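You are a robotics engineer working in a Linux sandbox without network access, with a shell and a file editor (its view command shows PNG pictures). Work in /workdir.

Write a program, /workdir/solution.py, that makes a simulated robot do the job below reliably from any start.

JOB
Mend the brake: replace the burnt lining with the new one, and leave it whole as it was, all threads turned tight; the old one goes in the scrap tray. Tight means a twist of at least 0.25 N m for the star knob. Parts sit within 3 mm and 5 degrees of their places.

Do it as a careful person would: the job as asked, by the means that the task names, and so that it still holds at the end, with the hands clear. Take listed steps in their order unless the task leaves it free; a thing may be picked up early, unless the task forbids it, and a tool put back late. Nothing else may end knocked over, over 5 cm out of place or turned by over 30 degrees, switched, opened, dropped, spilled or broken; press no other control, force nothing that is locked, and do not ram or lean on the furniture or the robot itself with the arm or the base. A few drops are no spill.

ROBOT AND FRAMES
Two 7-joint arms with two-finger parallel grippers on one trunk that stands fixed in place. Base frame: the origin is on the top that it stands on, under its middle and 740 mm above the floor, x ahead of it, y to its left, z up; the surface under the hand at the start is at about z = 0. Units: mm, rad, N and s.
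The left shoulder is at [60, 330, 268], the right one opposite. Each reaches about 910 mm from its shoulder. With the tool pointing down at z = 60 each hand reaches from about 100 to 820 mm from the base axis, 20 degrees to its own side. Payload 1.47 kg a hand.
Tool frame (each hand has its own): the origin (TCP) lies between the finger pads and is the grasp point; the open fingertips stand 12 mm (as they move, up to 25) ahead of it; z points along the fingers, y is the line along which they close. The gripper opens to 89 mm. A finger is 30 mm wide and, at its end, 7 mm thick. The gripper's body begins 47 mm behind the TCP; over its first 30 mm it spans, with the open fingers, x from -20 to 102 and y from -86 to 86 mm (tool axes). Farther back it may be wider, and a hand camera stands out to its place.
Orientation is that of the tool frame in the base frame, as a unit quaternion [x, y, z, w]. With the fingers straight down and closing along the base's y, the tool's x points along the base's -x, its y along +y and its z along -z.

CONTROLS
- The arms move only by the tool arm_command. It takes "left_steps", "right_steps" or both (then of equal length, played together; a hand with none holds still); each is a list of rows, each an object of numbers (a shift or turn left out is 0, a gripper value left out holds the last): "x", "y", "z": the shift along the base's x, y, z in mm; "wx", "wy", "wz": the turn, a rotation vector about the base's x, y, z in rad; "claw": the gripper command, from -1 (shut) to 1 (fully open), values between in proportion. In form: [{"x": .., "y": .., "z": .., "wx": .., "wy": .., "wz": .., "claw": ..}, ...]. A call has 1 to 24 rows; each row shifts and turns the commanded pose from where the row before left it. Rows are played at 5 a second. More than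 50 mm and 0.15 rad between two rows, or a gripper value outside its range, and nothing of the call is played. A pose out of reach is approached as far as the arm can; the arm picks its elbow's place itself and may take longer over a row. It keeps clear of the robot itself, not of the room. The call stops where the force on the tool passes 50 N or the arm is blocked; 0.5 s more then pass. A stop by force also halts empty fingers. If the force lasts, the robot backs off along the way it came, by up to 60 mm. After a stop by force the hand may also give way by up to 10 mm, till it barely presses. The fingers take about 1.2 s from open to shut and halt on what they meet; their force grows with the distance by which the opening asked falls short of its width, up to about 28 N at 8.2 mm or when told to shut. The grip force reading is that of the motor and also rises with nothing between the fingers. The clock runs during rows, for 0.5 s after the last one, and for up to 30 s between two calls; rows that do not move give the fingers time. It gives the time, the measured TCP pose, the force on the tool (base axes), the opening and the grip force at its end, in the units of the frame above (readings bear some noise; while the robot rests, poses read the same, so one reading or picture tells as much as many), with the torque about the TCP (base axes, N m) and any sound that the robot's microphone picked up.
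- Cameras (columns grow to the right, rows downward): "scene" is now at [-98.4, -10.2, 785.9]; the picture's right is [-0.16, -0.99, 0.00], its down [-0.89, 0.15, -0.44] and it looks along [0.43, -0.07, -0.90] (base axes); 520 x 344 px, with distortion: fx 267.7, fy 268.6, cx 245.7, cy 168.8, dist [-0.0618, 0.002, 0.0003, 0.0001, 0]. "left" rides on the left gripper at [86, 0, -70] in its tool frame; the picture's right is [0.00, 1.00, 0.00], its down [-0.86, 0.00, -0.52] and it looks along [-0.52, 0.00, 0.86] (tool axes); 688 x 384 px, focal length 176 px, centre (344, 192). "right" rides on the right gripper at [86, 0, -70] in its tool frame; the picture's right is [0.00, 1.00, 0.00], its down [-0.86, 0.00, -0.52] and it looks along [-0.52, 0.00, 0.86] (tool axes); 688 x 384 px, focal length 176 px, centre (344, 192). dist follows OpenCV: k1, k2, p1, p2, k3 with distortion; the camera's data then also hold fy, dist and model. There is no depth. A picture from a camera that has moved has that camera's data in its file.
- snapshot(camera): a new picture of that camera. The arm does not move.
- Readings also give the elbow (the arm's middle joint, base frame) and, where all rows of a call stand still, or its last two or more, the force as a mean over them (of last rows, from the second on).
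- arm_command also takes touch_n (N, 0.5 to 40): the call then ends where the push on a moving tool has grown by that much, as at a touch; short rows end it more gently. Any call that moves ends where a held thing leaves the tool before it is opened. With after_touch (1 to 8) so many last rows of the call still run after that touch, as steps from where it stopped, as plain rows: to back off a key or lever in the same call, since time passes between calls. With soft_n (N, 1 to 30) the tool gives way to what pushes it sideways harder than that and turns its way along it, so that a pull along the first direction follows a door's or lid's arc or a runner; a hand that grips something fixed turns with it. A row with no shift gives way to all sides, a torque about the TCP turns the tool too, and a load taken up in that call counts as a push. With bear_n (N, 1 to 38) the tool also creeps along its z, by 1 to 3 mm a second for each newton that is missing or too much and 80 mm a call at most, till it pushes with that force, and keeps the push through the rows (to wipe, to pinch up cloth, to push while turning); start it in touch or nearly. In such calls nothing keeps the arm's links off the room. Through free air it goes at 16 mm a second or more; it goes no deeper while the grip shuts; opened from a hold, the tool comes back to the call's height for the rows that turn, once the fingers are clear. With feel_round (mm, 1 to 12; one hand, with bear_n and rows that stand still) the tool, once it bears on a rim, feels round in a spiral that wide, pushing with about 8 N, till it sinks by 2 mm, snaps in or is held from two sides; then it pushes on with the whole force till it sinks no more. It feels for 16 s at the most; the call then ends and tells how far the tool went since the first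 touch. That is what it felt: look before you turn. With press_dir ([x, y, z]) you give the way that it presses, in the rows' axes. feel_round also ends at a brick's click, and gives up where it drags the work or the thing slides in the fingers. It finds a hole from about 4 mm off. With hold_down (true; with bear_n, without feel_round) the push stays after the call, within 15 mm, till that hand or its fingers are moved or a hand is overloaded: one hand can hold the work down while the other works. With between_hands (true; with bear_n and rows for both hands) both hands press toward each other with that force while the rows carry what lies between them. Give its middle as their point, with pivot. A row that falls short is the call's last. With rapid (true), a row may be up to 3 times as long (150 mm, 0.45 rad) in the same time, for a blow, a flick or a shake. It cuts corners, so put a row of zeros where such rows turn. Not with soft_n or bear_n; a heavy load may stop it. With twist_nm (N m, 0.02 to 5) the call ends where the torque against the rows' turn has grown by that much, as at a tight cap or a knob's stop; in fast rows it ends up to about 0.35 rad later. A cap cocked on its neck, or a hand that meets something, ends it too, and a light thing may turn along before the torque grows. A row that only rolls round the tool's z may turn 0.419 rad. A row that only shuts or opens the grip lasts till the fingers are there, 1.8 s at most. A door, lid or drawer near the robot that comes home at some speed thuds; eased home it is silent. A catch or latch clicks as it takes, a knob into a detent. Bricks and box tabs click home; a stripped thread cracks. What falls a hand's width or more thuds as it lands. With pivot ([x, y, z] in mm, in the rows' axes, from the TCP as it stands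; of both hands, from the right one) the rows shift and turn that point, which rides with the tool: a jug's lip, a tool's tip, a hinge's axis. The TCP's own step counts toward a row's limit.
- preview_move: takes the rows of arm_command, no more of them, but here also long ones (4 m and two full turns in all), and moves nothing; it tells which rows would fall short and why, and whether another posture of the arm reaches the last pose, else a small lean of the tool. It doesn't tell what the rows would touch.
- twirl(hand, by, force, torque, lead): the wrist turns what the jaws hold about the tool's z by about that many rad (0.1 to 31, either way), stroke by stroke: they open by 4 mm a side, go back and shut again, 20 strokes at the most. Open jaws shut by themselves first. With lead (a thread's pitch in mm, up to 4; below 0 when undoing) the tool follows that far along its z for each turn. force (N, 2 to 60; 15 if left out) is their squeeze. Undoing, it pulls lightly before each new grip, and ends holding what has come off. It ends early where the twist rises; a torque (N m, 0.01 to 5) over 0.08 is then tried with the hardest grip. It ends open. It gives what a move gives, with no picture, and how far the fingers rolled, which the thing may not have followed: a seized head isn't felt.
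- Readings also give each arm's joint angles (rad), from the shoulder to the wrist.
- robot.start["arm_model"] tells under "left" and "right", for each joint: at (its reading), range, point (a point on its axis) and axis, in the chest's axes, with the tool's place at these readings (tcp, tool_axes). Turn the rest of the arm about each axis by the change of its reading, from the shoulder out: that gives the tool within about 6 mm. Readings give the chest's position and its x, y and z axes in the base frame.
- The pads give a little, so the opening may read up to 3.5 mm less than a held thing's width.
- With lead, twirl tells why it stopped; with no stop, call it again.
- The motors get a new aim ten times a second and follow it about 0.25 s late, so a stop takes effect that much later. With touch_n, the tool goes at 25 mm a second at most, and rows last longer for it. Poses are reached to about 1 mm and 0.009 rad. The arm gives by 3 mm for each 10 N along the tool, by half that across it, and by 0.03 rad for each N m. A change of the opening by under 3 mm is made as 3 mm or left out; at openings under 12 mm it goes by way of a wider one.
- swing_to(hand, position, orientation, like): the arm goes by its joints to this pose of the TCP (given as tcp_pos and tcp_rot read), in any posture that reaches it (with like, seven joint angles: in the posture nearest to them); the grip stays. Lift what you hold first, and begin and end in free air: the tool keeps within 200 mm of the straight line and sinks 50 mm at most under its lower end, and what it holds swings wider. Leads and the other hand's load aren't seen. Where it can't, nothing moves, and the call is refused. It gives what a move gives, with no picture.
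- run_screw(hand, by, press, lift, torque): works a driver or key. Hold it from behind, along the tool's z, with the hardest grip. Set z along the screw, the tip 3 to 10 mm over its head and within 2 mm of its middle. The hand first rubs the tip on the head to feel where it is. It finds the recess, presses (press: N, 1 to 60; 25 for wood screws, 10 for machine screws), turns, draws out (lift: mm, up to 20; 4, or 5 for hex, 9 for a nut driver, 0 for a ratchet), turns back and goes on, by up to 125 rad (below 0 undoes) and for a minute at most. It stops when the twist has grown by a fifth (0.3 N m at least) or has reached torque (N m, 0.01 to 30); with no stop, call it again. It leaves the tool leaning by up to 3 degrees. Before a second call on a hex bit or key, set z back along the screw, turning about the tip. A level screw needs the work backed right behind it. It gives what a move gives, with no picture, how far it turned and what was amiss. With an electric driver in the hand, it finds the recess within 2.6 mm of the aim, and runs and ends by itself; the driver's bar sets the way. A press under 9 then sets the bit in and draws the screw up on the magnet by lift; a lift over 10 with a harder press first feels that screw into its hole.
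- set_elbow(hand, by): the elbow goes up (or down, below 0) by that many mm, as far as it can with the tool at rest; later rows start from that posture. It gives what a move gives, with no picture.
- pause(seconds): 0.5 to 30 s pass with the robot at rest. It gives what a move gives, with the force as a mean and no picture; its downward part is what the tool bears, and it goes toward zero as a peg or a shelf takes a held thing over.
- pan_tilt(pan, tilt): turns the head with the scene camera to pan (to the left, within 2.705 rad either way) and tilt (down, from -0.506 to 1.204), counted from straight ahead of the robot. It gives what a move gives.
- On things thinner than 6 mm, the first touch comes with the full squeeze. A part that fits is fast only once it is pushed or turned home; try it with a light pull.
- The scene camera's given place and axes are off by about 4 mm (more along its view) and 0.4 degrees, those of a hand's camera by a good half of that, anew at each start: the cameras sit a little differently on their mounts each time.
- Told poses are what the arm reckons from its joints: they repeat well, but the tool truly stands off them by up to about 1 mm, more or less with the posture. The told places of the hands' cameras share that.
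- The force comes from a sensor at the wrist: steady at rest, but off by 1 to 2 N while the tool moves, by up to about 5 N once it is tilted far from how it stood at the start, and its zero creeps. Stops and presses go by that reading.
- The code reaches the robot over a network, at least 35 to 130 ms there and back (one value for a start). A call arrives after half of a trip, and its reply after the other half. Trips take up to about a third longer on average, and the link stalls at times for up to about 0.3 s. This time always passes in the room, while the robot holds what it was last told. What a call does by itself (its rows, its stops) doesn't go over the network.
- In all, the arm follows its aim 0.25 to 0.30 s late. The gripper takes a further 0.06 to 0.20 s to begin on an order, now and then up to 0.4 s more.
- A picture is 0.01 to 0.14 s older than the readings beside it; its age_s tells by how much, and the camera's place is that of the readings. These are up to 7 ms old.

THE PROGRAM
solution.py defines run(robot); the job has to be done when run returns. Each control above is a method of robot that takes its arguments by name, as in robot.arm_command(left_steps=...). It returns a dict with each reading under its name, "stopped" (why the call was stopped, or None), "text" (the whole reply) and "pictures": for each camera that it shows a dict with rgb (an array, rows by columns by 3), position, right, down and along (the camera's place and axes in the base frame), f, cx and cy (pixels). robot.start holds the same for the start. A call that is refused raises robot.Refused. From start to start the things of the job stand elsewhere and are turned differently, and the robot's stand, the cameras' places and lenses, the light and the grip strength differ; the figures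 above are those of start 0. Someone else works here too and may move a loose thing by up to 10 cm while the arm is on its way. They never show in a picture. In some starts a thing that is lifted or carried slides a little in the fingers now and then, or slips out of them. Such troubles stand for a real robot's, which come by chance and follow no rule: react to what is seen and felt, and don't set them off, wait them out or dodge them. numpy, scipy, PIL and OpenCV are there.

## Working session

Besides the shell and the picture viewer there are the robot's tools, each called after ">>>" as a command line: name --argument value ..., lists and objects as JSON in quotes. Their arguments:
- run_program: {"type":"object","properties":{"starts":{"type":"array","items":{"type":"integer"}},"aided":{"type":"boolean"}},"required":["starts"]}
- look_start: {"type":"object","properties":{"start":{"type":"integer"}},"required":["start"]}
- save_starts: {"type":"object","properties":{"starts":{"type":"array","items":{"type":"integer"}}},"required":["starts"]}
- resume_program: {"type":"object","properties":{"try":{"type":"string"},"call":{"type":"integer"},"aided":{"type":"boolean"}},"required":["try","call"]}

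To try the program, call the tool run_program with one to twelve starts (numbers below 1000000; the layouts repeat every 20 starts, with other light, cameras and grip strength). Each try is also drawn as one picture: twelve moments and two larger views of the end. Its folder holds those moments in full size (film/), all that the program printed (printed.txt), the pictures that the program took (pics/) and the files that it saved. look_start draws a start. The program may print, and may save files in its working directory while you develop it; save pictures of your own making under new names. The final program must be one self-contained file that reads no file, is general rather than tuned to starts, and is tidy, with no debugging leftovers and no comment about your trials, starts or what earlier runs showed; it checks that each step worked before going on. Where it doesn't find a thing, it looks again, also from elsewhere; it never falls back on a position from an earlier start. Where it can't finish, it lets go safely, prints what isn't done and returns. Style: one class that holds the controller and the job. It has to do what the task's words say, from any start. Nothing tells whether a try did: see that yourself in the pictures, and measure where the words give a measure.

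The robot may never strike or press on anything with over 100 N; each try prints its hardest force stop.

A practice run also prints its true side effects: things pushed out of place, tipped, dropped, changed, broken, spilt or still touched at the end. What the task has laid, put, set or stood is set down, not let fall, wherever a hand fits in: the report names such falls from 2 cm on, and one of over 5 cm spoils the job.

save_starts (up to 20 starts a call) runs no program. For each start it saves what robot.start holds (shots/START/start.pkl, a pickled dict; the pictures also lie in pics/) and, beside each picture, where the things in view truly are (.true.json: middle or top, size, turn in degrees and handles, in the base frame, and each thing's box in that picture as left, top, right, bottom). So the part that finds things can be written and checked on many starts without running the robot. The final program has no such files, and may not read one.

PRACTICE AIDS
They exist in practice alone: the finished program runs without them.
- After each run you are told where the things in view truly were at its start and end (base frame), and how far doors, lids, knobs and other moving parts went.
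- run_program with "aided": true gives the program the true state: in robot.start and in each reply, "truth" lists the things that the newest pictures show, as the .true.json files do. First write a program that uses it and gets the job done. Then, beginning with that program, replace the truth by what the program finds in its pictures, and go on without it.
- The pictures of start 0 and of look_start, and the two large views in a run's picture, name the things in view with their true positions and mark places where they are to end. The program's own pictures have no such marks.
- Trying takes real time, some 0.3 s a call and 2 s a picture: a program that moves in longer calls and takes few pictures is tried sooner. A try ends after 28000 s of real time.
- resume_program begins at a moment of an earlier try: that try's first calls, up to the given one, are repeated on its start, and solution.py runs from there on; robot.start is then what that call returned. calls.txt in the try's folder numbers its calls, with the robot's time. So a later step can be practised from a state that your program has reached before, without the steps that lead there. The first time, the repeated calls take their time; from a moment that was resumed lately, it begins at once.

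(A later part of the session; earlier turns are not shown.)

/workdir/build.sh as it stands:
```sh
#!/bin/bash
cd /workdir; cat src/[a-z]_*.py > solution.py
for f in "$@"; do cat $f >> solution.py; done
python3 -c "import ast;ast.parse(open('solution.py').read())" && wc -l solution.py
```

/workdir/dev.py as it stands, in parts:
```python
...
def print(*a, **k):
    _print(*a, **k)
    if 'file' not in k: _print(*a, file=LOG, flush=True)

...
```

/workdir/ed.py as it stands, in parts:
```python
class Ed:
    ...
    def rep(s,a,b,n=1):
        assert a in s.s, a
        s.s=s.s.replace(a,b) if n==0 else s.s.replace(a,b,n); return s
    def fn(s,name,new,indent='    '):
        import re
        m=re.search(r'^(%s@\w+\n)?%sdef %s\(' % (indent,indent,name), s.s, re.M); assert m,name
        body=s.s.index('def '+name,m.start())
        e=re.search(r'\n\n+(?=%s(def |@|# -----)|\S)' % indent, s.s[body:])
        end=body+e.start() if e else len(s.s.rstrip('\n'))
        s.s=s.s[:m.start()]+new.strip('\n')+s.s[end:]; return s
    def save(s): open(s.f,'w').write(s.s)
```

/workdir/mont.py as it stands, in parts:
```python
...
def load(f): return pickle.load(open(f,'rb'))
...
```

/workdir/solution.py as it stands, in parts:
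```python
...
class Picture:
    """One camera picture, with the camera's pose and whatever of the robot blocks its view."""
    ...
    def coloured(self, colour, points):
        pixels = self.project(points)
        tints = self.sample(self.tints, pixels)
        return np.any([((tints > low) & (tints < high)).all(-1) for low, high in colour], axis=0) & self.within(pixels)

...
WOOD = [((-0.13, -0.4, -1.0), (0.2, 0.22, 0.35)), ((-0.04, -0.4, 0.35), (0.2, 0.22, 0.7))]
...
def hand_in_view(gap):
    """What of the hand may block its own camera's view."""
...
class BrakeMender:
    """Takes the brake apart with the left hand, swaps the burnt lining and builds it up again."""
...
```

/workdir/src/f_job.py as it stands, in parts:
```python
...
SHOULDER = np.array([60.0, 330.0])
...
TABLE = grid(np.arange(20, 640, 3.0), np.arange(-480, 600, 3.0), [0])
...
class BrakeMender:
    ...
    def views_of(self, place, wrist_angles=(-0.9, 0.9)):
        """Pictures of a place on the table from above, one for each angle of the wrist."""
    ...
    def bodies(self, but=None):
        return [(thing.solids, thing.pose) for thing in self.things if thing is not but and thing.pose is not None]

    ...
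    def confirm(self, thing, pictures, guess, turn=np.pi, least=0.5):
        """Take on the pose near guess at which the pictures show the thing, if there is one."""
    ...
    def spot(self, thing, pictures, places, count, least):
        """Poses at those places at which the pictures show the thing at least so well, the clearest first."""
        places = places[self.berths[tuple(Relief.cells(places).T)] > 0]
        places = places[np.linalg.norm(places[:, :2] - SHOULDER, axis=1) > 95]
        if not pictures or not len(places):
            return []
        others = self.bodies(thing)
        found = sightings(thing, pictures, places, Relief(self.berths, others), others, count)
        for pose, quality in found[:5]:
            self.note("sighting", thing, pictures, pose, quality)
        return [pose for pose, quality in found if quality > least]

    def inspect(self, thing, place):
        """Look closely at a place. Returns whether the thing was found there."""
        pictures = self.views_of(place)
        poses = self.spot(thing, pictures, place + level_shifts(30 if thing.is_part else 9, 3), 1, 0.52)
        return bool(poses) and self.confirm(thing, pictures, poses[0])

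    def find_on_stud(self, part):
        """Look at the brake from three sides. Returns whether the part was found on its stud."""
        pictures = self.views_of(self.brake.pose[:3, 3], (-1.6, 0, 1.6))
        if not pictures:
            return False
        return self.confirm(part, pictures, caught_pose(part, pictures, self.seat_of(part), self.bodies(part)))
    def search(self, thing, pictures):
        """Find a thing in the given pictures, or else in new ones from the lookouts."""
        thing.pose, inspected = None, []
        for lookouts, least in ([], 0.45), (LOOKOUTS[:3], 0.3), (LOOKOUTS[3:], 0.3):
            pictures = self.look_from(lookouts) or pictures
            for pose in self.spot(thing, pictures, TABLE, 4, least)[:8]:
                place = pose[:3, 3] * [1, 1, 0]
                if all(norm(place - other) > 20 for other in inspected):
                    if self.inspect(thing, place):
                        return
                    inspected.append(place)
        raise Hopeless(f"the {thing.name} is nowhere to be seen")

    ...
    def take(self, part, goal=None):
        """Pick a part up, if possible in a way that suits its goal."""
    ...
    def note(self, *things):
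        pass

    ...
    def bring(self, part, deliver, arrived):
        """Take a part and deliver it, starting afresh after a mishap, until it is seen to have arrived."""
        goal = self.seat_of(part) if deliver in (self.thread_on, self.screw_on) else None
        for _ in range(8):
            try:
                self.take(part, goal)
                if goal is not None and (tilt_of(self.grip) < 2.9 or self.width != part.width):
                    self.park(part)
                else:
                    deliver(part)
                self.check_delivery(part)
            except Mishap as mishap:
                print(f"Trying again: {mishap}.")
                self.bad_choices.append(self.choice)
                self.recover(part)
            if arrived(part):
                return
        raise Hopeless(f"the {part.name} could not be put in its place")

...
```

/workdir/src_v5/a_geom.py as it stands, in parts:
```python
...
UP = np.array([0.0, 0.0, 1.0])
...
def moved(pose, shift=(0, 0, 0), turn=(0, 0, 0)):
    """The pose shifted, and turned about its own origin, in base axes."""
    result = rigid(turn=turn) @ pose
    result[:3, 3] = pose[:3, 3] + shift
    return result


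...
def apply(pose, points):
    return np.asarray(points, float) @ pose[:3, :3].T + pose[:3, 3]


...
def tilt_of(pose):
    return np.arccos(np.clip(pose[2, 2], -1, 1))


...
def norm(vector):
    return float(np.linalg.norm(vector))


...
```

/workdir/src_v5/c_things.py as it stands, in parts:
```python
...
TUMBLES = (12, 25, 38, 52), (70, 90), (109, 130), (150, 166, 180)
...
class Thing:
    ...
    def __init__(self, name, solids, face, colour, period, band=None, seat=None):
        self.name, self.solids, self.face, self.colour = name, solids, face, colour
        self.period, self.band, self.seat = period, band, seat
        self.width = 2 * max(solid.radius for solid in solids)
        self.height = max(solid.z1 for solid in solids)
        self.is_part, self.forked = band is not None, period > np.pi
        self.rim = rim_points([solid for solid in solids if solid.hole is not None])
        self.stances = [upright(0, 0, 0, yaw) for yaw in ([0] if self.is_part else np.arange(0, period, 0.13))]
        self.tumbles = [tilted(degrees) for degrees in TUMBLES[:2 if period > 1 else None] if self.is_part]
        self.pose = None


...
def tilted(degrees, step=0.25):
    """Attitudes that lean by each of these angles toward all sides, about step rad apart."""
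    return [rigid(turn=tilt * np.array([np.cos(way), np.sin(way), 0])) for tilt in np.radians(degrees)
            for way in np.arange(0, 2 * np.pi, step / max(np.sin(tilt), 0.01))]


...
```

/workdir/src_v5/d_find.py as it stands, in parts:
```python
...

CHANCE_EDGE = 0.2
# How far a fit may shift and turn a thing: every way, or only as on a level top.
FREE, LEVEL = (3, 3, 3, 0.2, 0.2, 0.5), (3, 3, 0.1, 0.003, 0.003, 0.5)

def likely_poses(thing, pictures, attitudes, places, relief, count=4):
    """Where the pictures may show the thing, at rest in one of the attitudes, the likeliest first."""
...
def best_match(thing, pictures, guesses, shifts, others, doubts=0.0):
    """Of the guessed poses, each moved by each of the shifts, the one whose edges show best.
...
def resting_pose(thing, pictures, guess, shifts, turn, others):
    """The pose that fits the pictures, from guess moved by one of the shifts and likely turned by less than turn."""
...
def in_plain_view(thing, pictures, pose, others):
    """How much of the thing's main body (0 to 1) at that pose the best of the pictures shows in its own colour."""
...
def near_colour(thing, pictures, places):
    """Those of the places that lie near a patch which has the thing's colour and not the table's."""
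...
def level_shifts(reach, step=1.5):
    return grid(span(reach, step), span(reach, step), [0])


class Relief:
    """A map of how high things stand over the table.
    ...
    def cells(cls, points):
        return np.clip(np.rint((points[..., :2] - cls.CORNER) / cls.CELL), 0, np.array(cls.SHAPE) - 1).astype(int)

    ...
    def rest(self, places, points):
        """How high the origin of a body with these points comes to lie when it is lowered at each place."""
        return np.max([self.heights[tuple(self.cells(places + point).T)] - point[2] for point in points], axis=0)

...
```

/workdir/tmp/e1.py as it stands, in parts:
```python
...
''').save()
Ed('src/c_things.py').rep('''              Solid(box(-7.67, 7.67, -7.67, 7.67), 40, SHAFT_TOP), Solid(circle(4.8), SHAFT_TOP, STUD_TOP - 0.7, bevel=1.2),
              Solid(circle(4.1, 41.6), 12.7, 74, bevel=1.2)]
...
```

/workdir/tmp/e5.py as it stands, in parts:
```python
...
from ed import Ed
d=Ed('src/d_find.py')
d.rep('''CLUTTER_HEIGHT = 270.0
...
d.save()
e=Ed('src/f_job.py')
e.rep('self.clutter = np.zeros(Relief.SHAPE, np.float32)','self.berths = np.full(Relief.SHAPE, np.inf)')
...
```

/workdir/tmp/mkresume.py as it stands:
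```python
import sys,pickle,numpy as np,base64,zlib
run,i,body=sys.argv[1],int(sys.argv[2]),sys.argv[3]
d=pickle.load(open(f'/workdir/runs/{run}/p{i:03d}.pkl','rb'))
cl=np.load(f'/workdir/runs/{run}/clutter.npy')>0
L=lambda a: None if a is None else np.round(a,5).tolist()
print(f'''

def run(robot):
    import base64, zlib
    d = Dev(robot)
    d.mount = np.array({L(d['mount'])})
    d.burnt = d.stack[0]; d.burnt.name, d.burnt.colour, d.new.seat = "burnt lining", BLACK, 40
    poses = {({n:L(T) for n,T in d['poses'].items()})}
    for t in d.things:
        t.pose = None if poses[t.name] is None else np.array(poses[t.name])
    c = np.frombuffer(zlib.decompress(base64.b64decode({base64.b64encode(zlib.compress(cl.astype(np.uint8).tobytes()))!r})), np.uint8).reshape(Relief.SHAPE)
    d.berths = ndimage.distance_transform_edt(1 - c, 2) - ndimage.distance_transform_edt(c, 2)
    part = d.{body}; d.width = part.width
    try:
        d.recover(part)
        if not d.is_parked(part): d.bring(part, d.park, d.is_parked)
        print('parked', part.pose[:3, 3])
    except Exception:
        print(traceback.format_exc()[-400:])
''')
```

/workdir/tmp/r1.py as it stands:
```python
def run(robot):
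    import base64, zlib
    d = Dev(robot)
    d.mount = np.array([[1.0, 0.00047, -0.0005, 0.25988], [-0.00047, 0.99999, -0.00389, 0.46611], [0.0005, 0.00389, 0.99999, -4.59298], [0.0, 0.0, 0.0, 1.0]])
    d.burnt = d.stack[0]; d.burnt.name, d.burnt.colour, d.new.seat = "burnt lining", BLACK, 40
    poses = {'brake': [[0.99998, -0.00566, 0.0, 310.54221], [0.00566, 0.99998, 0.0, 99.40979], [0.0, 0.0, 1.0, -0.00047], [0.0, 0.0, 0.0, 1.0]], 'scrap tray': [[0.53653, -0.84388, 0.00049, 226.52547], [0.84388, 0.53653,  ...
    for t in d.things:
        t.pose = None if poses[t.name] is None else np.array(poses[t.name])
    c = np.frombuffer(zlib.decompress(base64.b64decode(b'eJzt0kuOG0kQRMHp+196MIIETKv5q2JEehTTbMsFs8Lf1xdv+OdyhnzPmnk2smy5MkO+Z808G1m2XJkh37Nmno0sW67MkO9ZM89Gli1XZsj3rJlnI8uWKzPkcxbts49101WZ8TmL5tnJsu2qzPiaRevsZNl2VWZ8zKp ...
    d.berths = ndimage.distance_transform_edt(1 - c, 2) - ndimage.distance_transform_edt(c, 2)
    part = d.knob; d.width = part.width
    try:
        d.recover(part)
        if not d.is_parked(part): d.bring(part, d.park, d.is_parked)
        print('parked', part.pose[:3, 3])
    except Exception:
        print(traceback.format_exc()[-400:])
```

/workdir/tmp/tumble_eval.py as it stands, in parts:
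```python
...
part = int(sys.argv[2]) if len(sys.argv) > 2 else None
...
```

```bash
cd /workdir && cp -r src src_v6 && python3 - <<'EOF'
from ed import Ed
e = Ed('src/d_find.py')
e.rep('CHANCE_EDGE = 0.2\n', 'CHANCE_EDGE = 0.2\nCLEAR = 0.72\n')
e.fn('sightings', '''
def rated_pose(thing, pictures, guess, others):
    """The resting pose near guess, and how well (0 to 1) the pictures show the thing there."""
    pose, quality = resting_pose(thing, pictures, guess, level_shifts(3), np.pi, others)
    perched = apply(pose, thing.rim)[:, 2].min() > 20
    return pose, quality * min(1, in_plain_view(thing, pictures, pose, others) / 0.7) * (0.8 if perched else 1)


def sightings(thing, pictures, places, relief, others, count):
    """Poses at which the pictures seem to show the thing, each with how well, the clearest first.

    Only where it is not clearly seen standing is it looked for in other attitudes.
    """
    def rated(attitudes, spots):
        return [rated_pose(thing, pictures, guess, others)
                for guess in likely_poses(thing, pictures, attitudes, spots, relief, count)]

    found = rated(thing.stances, places)
    if not any(quality > CLEAR for _, quality in found):
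        places = near_colour(thing, pictures, places)
        found += [sighting for attitudes in thing.tumbles if len(places) for sighting in rated(attitudes, places)]
    return sorted(found, key=lambda sighting: -sighting[1])


def toppled_poses(part, pictures, guess, relief, others):
    """For each angle at which a part may lean, its best pose about where guess has it, and how well that shows."""
    middle = part.height / 2 * UP
    for lean in part.leans:
        guesses = []
        for attitude in tilted([lean], 0.2):
            place = (apply(guess, middle) - apply(attitude, middle)) * [1, 1, 0]
            guesses.append(moved(attitude, place + relief.rest(place[None], apply(attitude, part.rim)) * UP))
        yield rated_pose(part, pictures, best_match(part, pictures, guesses, level_shifts(9), others), others)
''', indent='')
e.save()
e = Ed('src/c_things.py')
e.rep('''        self.tumbles = [tilted(degrees) for degrees in TUMBLES[:2 if period > 1 else None] if self.is_part]
''', '''        tumbles = TUMBLES[:2 if period > 1 else None] if self.is_part else ()
        self.tumbles, self.leans = [tilted(degrees) for degrees in tumbles], sum(tumbles, ())
''')
e.save()
e = Ed('src/f_job.py')
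e.rep('''        others = self.bodies(thing)
        found = sightings(thing, pictures, places, Relief(self.berths, others), others, count)
''', '''        others = self.bodies(thing)
        relief = Relief(self.berths, others)
        found = sightings(thing, pictures, places, relief, others, count)
        if count == 1 and found and (found[0][1] < CLEAR or tilt_of(found[0][0]) > 0.1):
            found += toppled_poses(thing, pictures, found[0][0], relief, others)
            found.sort(key=lambda sighting: -sighting[1])
''')
e.save()
EOF
./build.sh dev.py; head -20 tmp/off.py
export OMP_NUM_THREADS=1 OPENBLAS_NUM_THREADS=1; time (python3 tmp/tumble_eval.py 0 0 > tmp/t0.txt 2>&1 & python3 tmp/tumble_eval.py 0 1 > tmp/t1.txt 2>&1; wait); cat tmp/t0.txt tmp/t1.txt
```

```text
1669 solution.py
import sys, json, pickle, time, numpy as np, cv2, glob
np.set_printoptions(suppress=True, precision=2, linewidth=200)
src = ''.join(open(f).read() for f in sorted(glob.glob('/workdir/src/[a-z]_*.py')))
exec(src)
CAM = np.eye(4); CAM[:3, :3] = Rotation.from_matrix(np.c_[[0, 1, 0], [-0.857, 0, -0.515], [-0.515, 0, 0.857]]).as_matrix(); CAM[:3, 3] = 86, 0, -70
def raw(run, n, mount, gap=89):
    d = json.load(open(f'/workdir/runs/{run}/pics/{n:03d}_left.json')); d['rgb'] = cv2.imread(f'/workdir/runs/{run}/pics/{n:03d}_left.png')[:, :, ::-1]
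    p = Picture(d, mount); p.blockers = [(hand_in_view(gap), p.told @ inverse(CAM))]; p.index = n
    return p
def show(pose): return f"{np.round(apply(pose, [0, 0, 12]), 0)} tilt {np.degrees(tilt_of(pose)):.0f} way {np.degrees(np.arctan2(pose[1, 2], pose[0, 2])):.0f}"
def crop(p, thing, pose, others=(), size=200, half_mm=45):
    c = apply(pose, [0, 0, 12]); u, v = p.project(c); half = half_mm / ((c - p.eye) @ p.pose[:3, 2]) * p.focal[0]
    s = size / (2 * half)
    M = np.array([[s, 0, size / 2 - s * u], [0, s, size / 2 - s * v]])
    im = cv2.warpAffine(np.clip(p.rgb * 1.5, 0, 255).astype(np.uint8)[:, :, ::-1].copy(), M, (size, size), flags=cv2.INTER_CUBIC)
    _, px, _, w = p.outline(thing.solids, pose, others)
    for q, ww in zip(px @ M[:, :2].T + M[:, 2], w): cv2.circle(im, tuple(np.rint(q).astype(int).tolist()), 1 if ww > 0.3 else 0, (0, 255, 0), -1)
    cv2.putText(im, str(p.index), (3, 15), 0, 0.5, (0, 255, 255))
    return im
def sheet(ims, out, cols=6):
56 035_start72/p080 burnt lining [255.0, -130.0, 17.0] 144 -> True [ 245. -125.   24.] tilt 36 way 67 0.72
right 43 of 44 q pct [0.72 0.81 0.87 0.91] time 7.324806362772728 9.090544023000007
55 035_start72/p075 burnt lining [255.0, -130.0, 17.0] 144 -> True [ 246. -125.   24.] tilt 36 way 66 0.71
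57 036_start77/p023 spring plate [384.0, -34.0, 20.0] 109 -> True [383. -32.  21.] tilt 107 way -58 0.6
79 045_start83/p016 star knob [294.0, 221.0, 23.0] 90 -> True [293. 222.  22.] tilt 90 way -122 0.55
right 41 of 44 q pct [0.72 0.85 0.9  0.92] time 7.236868880113634 8.857051022999997
real	5m27.510s
user	10m44.473s
sys	0m1.060s
```

```bash
cd /workdir && python3 - <<'EOF'
from ed import Ed
e = Ed('src/f_job.py')
e.fn('spot', '''
    def spot(self, thing, pictures, places, count):
        """The sightings of a thing at those of the places where it can lie."""
        places = places[self.berths[tuple(Relief.cells(places).T)] > 0]
        places = places[np.linalg.norm(places[:, :2] - SHOULDER, axis=1) > 95]
        if not pictures or not len(places):
            return []
        others = self.bodies(thing)
        found = sightings(thing, pictures, places, Relief(self.berths, others), others, count)
        for pose, quality in found[:5]:
            self.note("sighting", thing, pictures, pose, quality)
        return found
''')
e.fn('inspect', '''
    def inspect(self, thing, place):
        """Look closely at a place. Returns whether the thing was found there."""
        pictures, others = self.views_of(place), self.bodies(thing)
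        found = self.spot(thing, pictures, place + level_shifts(30 if thing.is_part else 9, 3), 1)
        if found and (found[0][1] < CLEAR or tilt_of(found[0][0]) > 0.1):
            found += toppled_poses(thing, pictures, found[0][0], Relief(self.berths, others), others)
        pose, quality = max(found, key=lambda sighting: sighting[1], default=(None, 0))
        self.note("inspected", thing, pictures, pose, quality)
        return quality > 0.52 and self.confirm(thing, pictures, pose)
''')
e.rep('''            for pose in self.spot(thing, pictures, TABLE, 4, least)[:8]:
                place = pose[:3, 3] * [1, 1, 0]
                if all(norm(place - other) > 20 for other in inspected):
''', '''            for pose, quality in self.spot(thing, pictures, TABLE, 4)[:8]:
                place = pose[:3, 3] * [1, 1, 0]
                if quality > least and all(norm(place - other) > 20 for other in inspected):
''')
e.rep('''        for _ in range(8):
            try:
                self.take(part, goal)''', '''        for _ in range(20):
            try:
                self.take(part, goal)''')
e.save()
EOF
./build.sh dev.py; ls runs/067_start201 | head -20; cat runs/067_start201/printed.txt; sed -n 60,200p runs/067_start201/calls.txt | cut -c1-150
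```

```text
1669 solution.py
calls.txt
film
film.png
pics
printed.txt
solution.py
Trying again: the star knob slipped out of the fingers.
Trying again: the star knob slipped out of the fingers.
Trying again: the star knob slipped out of the fingers.
Trying again: the star knob is not where it was put.
Trying again: there is no room for the hand at the star knob.
Trying again: the star knob is not where it was.
Trying again: the star knob slipped out of the fingers.
Trying again: the star knob is not where it was put.
Giving up: the star knob could not be put in its place. Not done: take off the star knob; take off the spring plate; take off the upper lining; take off the brake disc; put the burnt lining in the scrap tray; put on the new lining; put on the brake disc; put on the upper lining; put on the spring plate; screw the star knob on tight.
60 133.9 s arm_command
61 135.3 s arm_command
62 136.1 s arm_command
63 137.8 s arm_command
64 140.8 s arm_command
65 141.7 s arm_command
66 143.7 s arm_command
67 146.7 s arm_command
68 148.0 s arm_command
69 148.8 s arm_command
70 150.1 s arm_command
71 153.1 s arm_command
72 153.9 s arm_command
73 155.9 s arm_command
74 158.9 s arm_command
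75 160.2 s arm_command
76 161.0 s arm_command
77 162.1 s arm_command
78 165.1 s arm_command
79 165.9 s arm_command
80 167.8 s arm_command
81 170.9 s arm_command
82 172.3 s arm_command
83 173.1 s arm_command
84 174.4 s arm_command
85 177.4 s arm_command
86 179.4 s arm_command
87 182.5 s arm_command
88 183.8 s arm_command
89 184.6 s arm_command
90 186.3 s arm_command
91 189.3 s arm_command
92 190.1 s arm_command
93 192.1 s arm_command
94 195.2 s arm_command
95 197.0 s arm_command
96 197.8 s arm_command
97 198.7 s arm_command
98 198.8 s preview_move
99 200.9 s arm_command
100 202.7 s arm_command
101 203.6 s arm_command
102 203.6 s preview_move
103 207.5 s arm_command
104 207.5 s snapshot
105 207.6 s preview_move
106 211.7 s arm_command
107 211.7 s snapshot
108 235.0 s preview_move
109 236.8 s arm_command
110 236.9 s snapshot
111 237.0 s preview_move
112 241.0 s arm_command
113 241.1 s snapshot
114 244.4 s preview_move
115 249.5 s arm_command
116 249.5 s snapshot
117 250.6 s arm_command
118 253.8 s arm_command
119 255.8 s arm_command
120 257.0 s arm_command
121 259.0 s arm_command
122 259.1 s preview_move
123 261.7 s arm_command
124 263.6 s arm_command
125 263.6 s preview_move
126 266.5 s arm_command
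127 266.5 s snapshot
128 266.6 s preview_move
129 270.7 s arm_command
130 270.7 s snapshot
131 270.9 s preview_move
132 273.7 s arm_command
133 273.8 s snapshot
134 273.9 s preview_move
135 277.7 s arm_command
136 277.8 s snapshot
137 277.9 s preview_move
138 281.7 s arm_command
139 281.8 s snapshot
140 309.7 s preview_move
141 312.0 s arm_command
142 312.0 s snapshot
143 312.1 s preview_move
144 316.2 s arm_command
145 316.2 s snapshot
146 319.6 s preview_move
147 325.4 s arm_command
148 325.5 s snapshot
149 326.5 s arm_command
150 329.8 s arm_command
151 331.8 s arm_command
152 333.2 s arm_command
153 335.1 s arm_command
154 336.9 s arm_command
155 337.0 s preview_move
156 340.2 s arm_command
157 340.3 s snapshot
158 340.4 s preview_move
159 344.4 s arm_command
160 344.5 s snapshot
161 344.6 s preview_move
162 347.5 s arm_command
163 347.5 s snapshot
164 347.6 s preview_move
165 351.5 s arm_command
166 351.5 s snapshot
167 351.6 s preview_move
168 355.5 s arm_command
169 355.5 s snapshot
170 384.9 s preview_move
171 387.3 s arm_command
172 387.4 s snapshot
173 387.5 s preview_move
174 391.5 s arm_command
175 391.6 s snapshot
176 395.1 s preview_move
177 398.8 s arm_command
178 398.8 s snapshot
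179 399.9 s arm_command
180 403.1 s arm_command
181 405.1 s arm_command
182 406.3 s arm_command
183 408.3 s arm_command
184 408.5 s preview_move
185 413.5 s arm_command
186 413.6 s snapshot
187 414.9 s arm_command
188 416.5 s arm_command
189 418.4 s arm_command
190 419.6 s arm_command
191 420.6 s arm_command
192 420.7 s snapshot
193 422.5 s arm_command
194 422.6 s preview_move
195 427.4 s arm_command
196 427.4 s snapshot
197 427.5 s preview_move
198 436.7 s preview_move
199 438.8 s arm_command
200 438.8 s snapshot
```

```bash
cd /workdir && ls runs/068_start201 | head -30; cat > tmp/mkclutter.py <<'EOF'
exec(open('/workdir/tmp/off.py').read())
run, last = sys.argv[1], int(sys.argv[2])
st = pickle.load(open(f'/workdir/runs/{run}/p{last:03d}.pkl', 'rb'))
ds = [pickle.load(open(f'/workdir/runs/{run}/p{i:03d}.pkl', 'rb')) for i in (1, 2, 3)]
pictures = [Picture(x['pic'], st['mount'], [(hand_in_view(x['gap']), x['tool'])]) for x in ds]
class R: start = dict(left_tcp_pos=[0, 0, 0], left_tcp_rot=[0, 1, 0, 0])
d = BrakeMender(R); d.stack[0].name = 'burnt lining'
print({k: None if v is None else np.round(v[:3, 3]) for k, v in st['poses'].items()})
for t in d.things: t.pose = st['poses'][t.name]
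places = Relief.places()
bare = np.any([picture.coloured(WOOD, places) for picture in pictures], axis=0)
for thing in d.things:
    if thing.pose is not None: bare |= np.linalg.norm(places - thing.pose[:3, 3], axis=1) < thing.width / 2 + 25
bare |= np.linalg.norm(places[:, :2] - SHOULDER, axis=1) < 150
clutter = cv2.morphologyEx((~bare).reshape(Relief.SHAPE).astype(np.uint8), cv2.MORPH_OPEN, np.ones((9, 9)))
clutter = cv2.morphologyEx(clutter, cv2.MORPH_CLOSE, cv2.getStructuringElement(cv2.MORPH_ELLIPSE, (61, 61)))
np.save(f'/workdir/runs/{run}/clutter.npy', clutter > 0); print(clutter.mean())
EOF
python3 tmp/mkclutter.py 068_start201 14; python3 tmp/mkresume.py 068_start201 14 knob | sed 's/part = d.knob; /part = d.knob; part.pose = None; /' > tmp/r1.py; ./build.sh dev.py tmp/r1.py; tail -12 solution.py | cut -c1-150
```

```text
calls.txt
clutter.png
film
film.png
log.txt
p001.pkl
p002.pkl
p003.pkl
p004.pkl
p005.pkl
p006.pkl
p007.pkl
p008.pkl
p009.pkl
p010.pkl
p011.pkl
p012.pkl
p013.pkl
p014.pkl
p015.pkl
p016.pkl
p017.pkl
p018.pkl
p019.pkl
p020.pkl
p021.pkl
p022.pkl
p023.pkl
p024.pkl
p025.pkl
{'brake': array([311.,  51.,   0.]), 'scrap tray': array([ 455., -217.,    0.]), 'new lining': array([290., 202.,  -0.]), 'burnt lining': array([311.,  51.,  40.]), 'brake disc': array([311.,  51.,  51.]), 'upper lining': array([311.,  51.,  64.]), 'spring plate': array([311.,  51.,  75.]), 'star knob': array([310., -82.,  45.])}
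0.2466051282051282
1689 solution.py
    for t in d.things:
        t.pose = None if poses[t.name] is None else np.array(poses[t.name])
    c = np.frombuffer(zlib.decompress(base64.b64decode(b'eJzt3VGO4zgMRdGp/W96MMCg0d1xElumSMo6ZwEVyu/+188P8f7pq8XlKSPwo8SbRxAmZ88hLS5PGYEfJd48gjA5ew5pc
    d.berths = ndimage.distance_transform_edt(1 - c, 2) - ndimage.distance_transform_edt(c, 2)
    part = d.knob; part.pose = None; d.width = part.width
    try:
        d.recover(part)
        if not d.is_parked(part): d.bring(part, d.park, d.is_parked)
        print('parked', part.pose[:3, 3])
    except Exception:
        print(traceback.format_exc()[-400:])
```

>>> resume_program --try "067_start201" --call 101 --aided true

```text
start 201: the program ran to its end; ended at 1769 s after 594 calls; force stops 0; side effects: none; picture: runs/069_start201/film.png
truly, at the start (base frame, mm): lining middle [279.0, 207.0, 6.0], turned 61.0 degrees; brake disc middle [310.0, 50.0, 58.0], turned -90.0 degrees; lining middle [322.0, 50.0, 69.0], turned -90.0 degrees; spring plate middle [310.0, 50.0, 91.0], turned -90.0 degrees; star knob middle [310.0, 50.0, 119.0], turned -90.0 degrees; burnt lining middle [322.0, 50.0, 46.0], turned -90.0 degrees; scrap top [454.0, -218.0, 4.0], turned -73.0 degrees; scrap tray middle [454.0, -218.0, 13.0], turned -73.0 degrees; brake leaflet middle [642.0, 112.0, 133.0], turned -104.0 degrees
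truly, at the end (base frame, mm): lining middle [279.0, 207.0, 6.0], turned 61.0 degrees; brake disc middle [310.0, 50.0, 58.0], turned -90.0 degrees; lining middle [321.0, 50.0, 70.0], turned -90.0 degrees; spring plate middle [310.0, 50.0, 91.0], turned -90.0 degrees; star knob middle [560.0, -408.0, 23.0], turned -89.0 degrees; burnt lining middle [322.0, 50.0, 46.0], turned -90.0 degrees; scrap top [454.0, -218.0, 4.0], turned -73.0 degrees; brake leaflet middle [643.0, 112.0, 133.0], turned -104.0 degrees; scrap tray middle [454.0, -218.0, 13.0], turned -73.0 degrees
Trying again: the star knob slipped out of the fingers.
Trying again: the star knob slipped out of the fingers.
Trying again: the star knob slipped out of the fingers.
Trying again: there is no room for the hand at the star knob.
Trying again: there is no room for the hand at the star knob.
Trying again: there is no room for the hand at the star knob.
Trying again: there is no room for the hand at the star knob.
Trying again: there is no room for the hand at the star knob.
Trying again: the star knob is not where it was.
Trying again: there is no room for the hand at the star knob.
Trying again: the star knob is not where it was.
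Trying again: there is no room for the hand at the star knob.
Trying again: there is no room for the hand at the star knob.
Trying again: the star knob is not where it was.
Trying again: there is no room for the hand at the star knob.
Trying again: the star knob is not where it was.
Trying again: the star knob is not where it was.
Trying again: there is no room for the hand at the star knob.
Trying again: there is no room for the hand at the star knob.
Traceback (most recent call last):
  File "solution.py", line 1685, in run
    if not d.is_parked(part): d.bring(part, d.park, d.is_parked)
                              ~~~~~~~^^^^^^^^^^^^^^^^^^^^^^^^^^^
  File "solution.py", line 1537, in bring
    raise Hopeless(f"the {part.name} could not be put in its place")
<run_path>.Hopeless: the star knob could not be put in its place
```

```bash
cd /workdir && cut -c1-190 runs/069_start201/log.txt | grep -v sighting | head -120
```

```text
 203.6 TAKE_STOCK star knob
 211.6 SEARCH star knob
 240.3   inspected star knob [3, 4] q=0.88 s=0.0 [251.5 -31.5  29.1] yaw 11.9 tilt 163.5 | err [-0.5 -2.5 23.6] 24.5 tilt 164
 240.3   confirm star knob [3, 4] q=0.88 s=-0.3 [251.3 -31.6  29.3] yaw 12.0 tilt 162.9 | err [-0.7 -2.6 23.8] 24.6 tilt 164
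 240.3 TAKE star knob
 240.3   choose star knob [253.49 -27.28  30.14] yaw 63 lean 0 wrist -0.96 j [-0.3 -0.5  1.3]
 253.7   confirm star knob [5] q=0.81 s=-0.1 [251.6 -30.9  29.3] yaw 14.0 tilt 162.9 | err [-0.4 -1.9 23.8] -24.8 tilt 164
 261.4 PARK star knob
 263.4   choose star knob [308.18 -78.54  28.63] yaw 123 lean 57 wrist 0.03 j [ 0.  -0.3  1. ]
Trying again: the star knob slipped out of the fingers.
 267.4 TAKE_STOCK star knob
 274.5 FIND_ON_STUD star knob
 285.6   confirm star knob [8, 9, 10] q=0.25 s=-0.1 [311.7  49.6 111.5] yaw -0.3 tilt 1.7 | err [ 26.7  87.6 111.5] -13.7 tilt 180
 285.6 SEARCH star knob
 320.5   inspected star knob [11, 12] q=0.84 s=-0.2 [286.1 -37.4  24. ] yaw -12.4 tilt 180.0 | err [ 1.1  0.6 24. ] 25.6 tilt 180
 320.5   confirm star knob [11, 12] q=0.84 s=-0.2 [286.1 -37.4  24. ] yaw -12.4 tilt 180.0 | err [ 1.1  0.6 24. ] 25.6 tilt 180
 320.5 TAKE star knob
 320.5   choose star knob [286.21 -42.03  29.95] yaw 92 lean 30 wrist -0.52 j [ 0.5 -0.1  0.5]
 333.5   confirm star knob [13] q=0.84 s=-0.1 [286.2 -36.8  24. ] yaw -11.9 tilt 180.0 | err [ 1.2  1.2 24. ] -25.3 tilt 180
 341.3 PARK star knob
Trying again: the star knob slipped out of the fingers.
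 345.0 TAKE_STOCK star knob
 352.6 FIND_ON_STUD star knob
 363.5   confirm star knob [16, 17, 18] q=0.32 s=0.1 [300.4  44.9 108.5] yaw -0.2 tilt 35.2 | err [ 48.4  91.9 108.5] -16.6 tilt 180
 363.5 SEARCH star knob
 398.1   inspected star knob [19, 20] q=0.89 s=-0.1 [252.6 -46.5  24. ] yaw -9.9 tilt 180.0 | err [ 0.6  0.5 24. ] 25.1 tilt 180
 398.1   confirm star knob [19, 20] q=0.89 s=-0.1 [252.6 -46.5  24. ] yaw -9.9 tilt 180.0 | err [ 0.6  0.5 24. ] 25.1 tilt 180
 398.1 TAKE star knob
 398.1   choose star knob [252.77 -51.05  29.95] yaw 92 lean 30 wrist -0.44 j [ 0.5 -0.1  0.6]
 410.8   confirm star knob [21] q=0.92 s=-0.2 [252.7 -45.5  24. ] yaw -9.5 tilt 180.0 | err [ 0.7  1.5 24. ] 25.5 tilt 180
 418.3 PARK star knob
 420.3   choose star knob [361.86 -75.5   28.71] yaw 69 lean 57 wrist -1.00 j [0.6 0.4 0.7]
 425.1   gauge star knob [22] q=0.77 s=-0.1 [360.4 -80.6  68.1] yaw -20.7 tilt 92.6 | err [ 6.4 12.4 12.1] -16.5 tilt 93
 429.8     stop: row 6 (the force on the tool changed  [361.7 -77.3  28.3] F [0.5, -0.3, 0.7] T [0.02, 0.02, -0.05]
 429.8   down star knob [] q=0.00 s=-0.1 [360.  -82.3  22.7] yaw -21.2 tilt 92.7 | err [ 6.  12.7 11.2] -17.0 tilt 93 F [0.5, -0.3, 0.7] T [0.02, 0.02, -0.05]
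 432.0   confirm star knob [23] q=0.62 s=0.0 [360.4 -80.9  23.3] yaw -22.4 tilt 92.9 | err [ 6.4 12.1 12.3] -14.3 tilt 90
 432.0 TAKE star knob
 433.9   choose star knob [354.2  -96.19  39.11] yaw 68 lean 0 wrist -0.99 j [0.1 0.2 0.6]
 437.4   confirm star knob [24] q=0.69 s=-0.0 [359.7 -81.   23.3] yaw -21.3 tilt 92.9 | err [ 5.7 12.  12.3] -13.1 tilt 90
 444.7 PARK star knob
 446.5   choose star knob [200.58 -32.86  29.87] yaw 77 lean 57 wrist -0.60 j [0.5 0.2 0.5]
Trying again: the star knob slipped out of the fingers.
 451.0 TAKE_STOCK star knob
 458.7 SEARCH star knob
 485.5   inspected star knob [27, 28] q=0.49 s=0.0 [499.7   0.7  17.1] yaw 25.6 tilt 37.6 | err [-60.3 408.7   6.1] 24.6 tilt 90
 497.8   inspected star knob [29, 30] q=0.48 s=0.0 [498.9  -2.1  17.4] yaw 23.6 tilt 37.6 | err [-61.1 405.9   6.4] 22.6 tilt 90
 511.2   inspected star knob [31, 32] q=0.47 s=0.0 [ 128.3 -286.2   11.6] yaw 6.7 tilt 46.6 | err [-431.7  121.8    0.6] 5.7 tilt 90
 524.7   inspected star knob [33, 34] q=0.45 s=-0.0 [260.2  68.   18.4] yaw -1.2 tilt 39.1 | err [-299.8  476.     7.4] -2.2 tilt 90
 537.6   inspected star knob [35, 36] q=0.45 s=0.0 [246.1  65.1  29.7] yaw -128.0 tilt 109.9 | err [-313.9  473.1   18.7] 25.3 tilt 90
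 593.0   inspected star knob [40, 41] q=0.37 s=-0.0 [ 149.1 -118.3    8. ] yaw -2.1 tilt 36.8 | err [-410.9  289.7   -3. ] -3.1 tilt 90
 604.9   inspected star knob [42, 43] q=0.43 s=0.0 [524.7   0.3  28.3] yaw -139.5 tilt 109.1 | err [-35.3 408.3  17.3] 13.8 tilt 90
 617.2   inspected star knob [44, 45] q=0.45 s=-0.0 [498.2  -6.   17.2] yaw 22.7 tilt 37.8 | err [-61.8 402.    6.2] 21.7 tilt 90
 660.8   inspected star knob [48, 49] q=0.00 s=0.0
 668.0   inspected star knob [50, 51] q=0.43 s=-0.0 [ 108.  -295.6   43.5] yaw -91.2 tilt 149.0 | err [-452.   112.4   32.5] 10.7 tilt 90
 681.5   inspected star knob [52, 53] q=0.55 s=-0.1 [555.6 -57.2  35.7] yaw -13.2 tilt 89.2 | err [ -4.4 350.8  24.7] -14.2 tilt 90
 681.5   confirm star knob [52, 53] q=0.58 s=-0.0 [556.  -57.3  36.4] yaw -13.1 tilt 89.3 | err [ -4.  350.7  25.4] -14.1 tilt 90
 681.5 TAKE star knob
Trying again: there is no room for the hand at the star knob.
 681.5 TAKE_STOCK star knob
 693.8   confirm new lining [54, 55] q=0.86 s=0.1 [290.2 201.3  -0. ] yaw 150.2 tilt 0.0 | err [ 1.2 -0.1 -0. ] -0.8 tilt 0
 693.8 FIND_ON_STUD star knob
 705.2   confirm star knob [56, 57, 58] q=0.30 s=0.0 [319.2  55.2 107.8] yaw 26.1 tilt 30.8 | err [-240.8  463.2   96.8] 25.1 tilt 90
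 705.2 SEARCH star knob
 732.1   inspected star knob [59, 60] q=0.54 s=-0.0 [554.6 -90.8  38.2] yaw -11.4 tilt 89.5 | err [ -5.4 317.2  27.2] -12.4 tilt 90
 732.1   confirm star knob [59, 60] q=0.58 s=-0.1 [553.8 -90.7  38.8] yaw -11.7 tilt 89.5 | err [ -6.2 317.3  27.8] -12.7 tilt 90
 732.1 TAKE star knob
Trying again: there is no room for the hand at the star knob.
 732.1 TAKE_STOCK star knob
 744.6   confirm new lining [61, 62] q=0.88 s=0.2 [289.8 201.3  -0. ] yaw 150.3 tilt 0.0 | err [ 0.8 -0.2 -0. ] -0.7 tilt 0
 744.6 FIND_ON_STUD star knob
 756.2   confirm star knob [63, 64, 65] q=0.30 s=0.1 [319.1  52.3 106.8] yaw -27.0 tilt 29.9 | err [-240.9  460.3   95.8] 23.4 tilt 90
 756.2 SEARCH star knob
 783.6   inspected star knob [66, 67] q=0.39 s=-0.0 [245.3  67.6  29.2] yaw -166.7 tilt 112.3 | err [-314.7  475.6   18.2] -13.4 tilt 90
 796.7   inspected star knob [68, 69] q=0.47 s=-0.0 [498.1   0.3  19. ] yaw -9.8 tilt 67.8 | err [-61.9 408.3   8. ] -10.8 tilt 90
 809.5   inspected star knob [70, 71] q=0.54 s=-0.0 [545.3 -55.1  33.4] yaw -13.4 tilt 89.3 | err [-14.7 352.9  22.4] -14.4 tilt 90
 809.5   confirm star knob [70, 71] q=0.54 s=0.1 [546.3 -55.3  33.4] yaw -13.3 tilt 89.3 | err [-13.7 352.7  22.4] -14.3 tilt 90
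 809.5 TAKE star knob
Trying again: there is no room for the hand at the star knob.
 809.5 TAKE_STOCK star knob
 822.5   confirm new lining [72, 73] q=0.88 s=0.1 [290.4 201.6  -0. ] yaw 150.4 tilt 0.0 | err [ 1.3  0.2 -0. ] -0.6 tilt 0
 822.5 FIND_ON_STUD star knob
 833.9   confirm star knob [74, 75, 76] q=0.31 s=0.0 [318.4  56.1 107.5] yaw 1.2 tilt 30.4 | err [-241.6  464.1   96.5] 0.2 tilt 90
 833.9 SEARCH star knob
 860.7   inspected star knob [77, 78] q=0.38 s=0.0 [245.5  76.7  29.3] yaw -157.3 tilt 111.4 | err [-314.5  484.7   18.3] -4.0 tilt 90
 873.8   inspected star knob [79, 80] q=0.56 s=-0.0 [547.1 -55.2  37.9] yaw -13.5 tilt 89.3 | err [-12.9 352.8  26.9] -14.5 tilt 90
 873.8   confirm star knob [79, 80] q=0.56 s=0.1 [546.9 -55.1  37.9] yaw -13.3 tilt 89.3 | err [-13.1 352.9  26.9] -14.3 tilt 90
 873.8 TAKE star knob
Trying again: there is no room for the hand at the star knob.
 873.8 TAKE_STOCK star knob
 886.5   confirm new lining [81, 82] q=0.87 s=0.1 [290.2 201.7  -0. ] yaw 150.5 tilt 0.0 | err [ 1.1  0.3 -0. ] -0.5 tilt 0
 886.5 FIND_ON_STUD star knob
 897.9   confirm star knob [83, 84, 85] q=0.31 s=0.0 [321.3  50.9 109.6] yaw -6.9 tilt 32.9 | err [-238.7  458.9   98.6] -7.9 tilt 90
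 897.9 SEARCH star knob
 925.0   inspected star knob [86, 87] q=0.54 s=-0.0 [549.9 -55.8  35.4] yaw -13.3 tilt 89.3 | err [-10.1 352.2  24.4] -14.3 tilt 90
 925.0   confirm star knob [86, 87] q=0.54 s=-0.0 [556.5 -57.3  36. ] yaw -13.2 tilt 89.4 | err [ -3.5 350.7  25. ] -14.2 tilt 90
 925.0 TAKE star knob
Trying again: there is no room for the hand at the star knob.
 925.0 TAKE_STOCK star knob
 937.6   confirm new lining [88, 89] q=0.87 s=0.2 [290.3 201.4  -0. ] yaw 150.8 tilt 0.1 | err [ 1.3 -0.  -0. ] -0.2 tilt 0
 937.6 FIND_ON_STUD star knob
 949.3   confirm star knob [90, 91, 92] q=0.36 s=-0.0 [320.1  54.2 107.8] yaw 35.6 tilt 33.3 | err [-239.9  462.2   96.8] -16.9 tilt 90
 949.3 SEARCH star knob
 978.0   inspected star knob [93, 94] q=0.56 s=-0.0 [526.2  -3.4  31.8] yaw 112.3 tilt 129.9 | err [-33.8 404.6  20.8] 8.4 tilt 90
 978.0   confirm star knob [93, 94] q=0.57 s=-0.0 [525.2  -7.9  31.8] yaw 111.7 tilt 130.1 | err [-34.8 400.1  20.8] 7.9 tilt 90
 978.0 TAKE star knob
 978.0   choose star knob [503.28  -2.72  41.4 ] yaw 167 lean 46 wrist 0.41 j [ 0.6 -0.2  0.2]
 991.1   confirm star knob [95] q=0.24 s=-0.0 [526.3 -10.5  31.8] yaw 121.5 tilt 130.1 | err [-33.7 397.5  20.8] 17.7 tilt 90
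Trying again: the star knob is not where it was.
 991.1 TAKE_STOCK star knob
1000.9 SEARCH star knob
1024.4   inspected star knob [98, 99] q=0.56 s=-0.0 [551.2 -56.3  36.2] yaw -13.2 tilt 89.2 | err [ -8.8 351.7  25.2] -14.2 tilt 90
1024.4   confirm star knob [98, 99] q=0.54 s=0.0 [551.4 -56.4  36.5] yaw -13.2 tilt 89.2 | err [ -8.6 351.6  25.5] -14.2 tilt 90
1024.4 TAKE star knob
Trying again: there is no room for the hand at the star knob.
1024.4 TAKE_STOCK star knob
1037.4   confirm new lining [100, 101] q=0.89 s=0.1 [290.2 201.6  -0.1] yaw 150.3 tilt 0.1 | err [ 1.2  0.2 -0.1] -0.7 tilt 0
1037.4 FIND_ON_STUD star knob
1049.1   confirm star knob [102, 103, 104] q=0.27 s=0.0 [319.1  51.6 106.6] yaw 30.0 tilt 30.2 | err [-240.9  459.6   95.6] -22.5 tilt 90
1049.1 SEARCH star knob
1077.8   inspected star knob [105, 106] q=0.44 s=0.0 [245.8  79.4  28.8] yaw -156.4 tilt 109.6 | err [-314.2  487.4   17.8] -3.1 tilt 90
```

View /workdir/runs/069_start201/film.png

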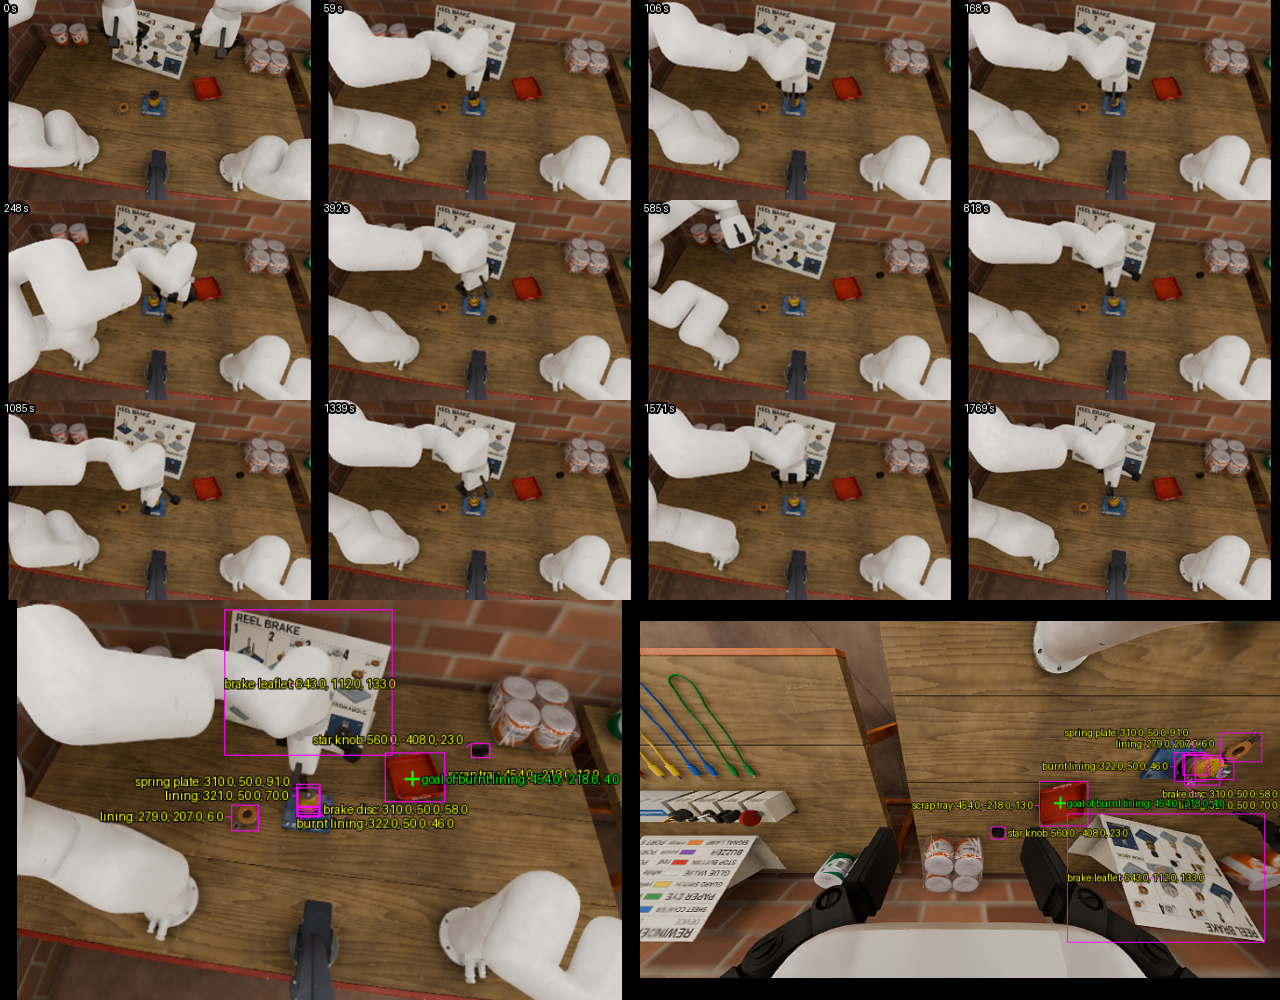

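```bash
cd /workdir; for d in runs/0[3-6]*_start*; do n=$(grep -c "slipped" $d/printed.txt 2>/dev/null); if [ "$n" != "0" ] && [ -n "$n" ]; then echo "$(basename $d) $n $(grep -o 'the [a-z ]* slipped' $d/printed.txt | sed 's/the //; s/ slipped//' | tr '\n' ',') $(grep -o 'mended\|Giving up' $d/printed.txt)"; fi; done; ls -d runs/0[3-6]*_start* | wc -l; grep -l mended runs/0[3-6]*_start*/printed.txt | wc -l; grep -l "Giving up" runs/0[3-6]*_start*/printed.txt
```

```text
034_start60 1 brake disc, mended
034_start62 1 upper lining, mended
034_start65 1 spring plate, Giving up
034_start68 1 brake disc, mended
034_start69 2 new lining,new lining, mended
035_start70 1 upper lining, 
035_start72 1 burnt lining, 
036_start71 1 new lining, mended
036_start72 2 upper lining,new lining, mended
036_start73 2 brake disc,new lining, mended
036_start76 1 new lining, mended
036_start77 2 spring plate,spring plate, mended
037_start83 1 upper lining, mended
039_start91 1 new lining, mended
039_start94 1 new lining, mended
039_start97 1 star knob, mended
041_start94 2 spring plate,brake disc, mended
044_start112 2 star knob,star knob, 
044_start83 1 star knob, 
045_start83 2 star knob,star knob, 
047_start130 1 burnt lining, mended
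047_start134 1 upper lining, mended
047_start135 3 upper lining,brake disc,new lining, mended
047_start136 1 burnt lining, mended
048_start135 2 new lining,upper lining, mended
051_start130 1 lower lining, 
055_start140 2 upper lining,star knob, mended
055_start142 1 brake disc, mended
055_start148 3 star knob,spring plate,brake disc, mended
055_start151 1 star knob, mended
058_start153 2 upper lining,spring plate, mended
058_start155 1 star knob, mended
058_start166 1 brake disc, mended
066_start171 2 spring plate,upper lining, mended
066_start177 2 brake disc,brake disc, mended
067_start201 4 star knob,star knob,star knob,star knob, Giving up
067_start205 1 spring plate, mended
067_start208 1 upper lining, mended
068_start201 1 upper lining, mended
069_start201 3 star knob,star knob,star knob, 
164
115
runs/034_start61/printed.txt
runs/034_start65/printed.txt
runs/067_start201/printed.txt
```

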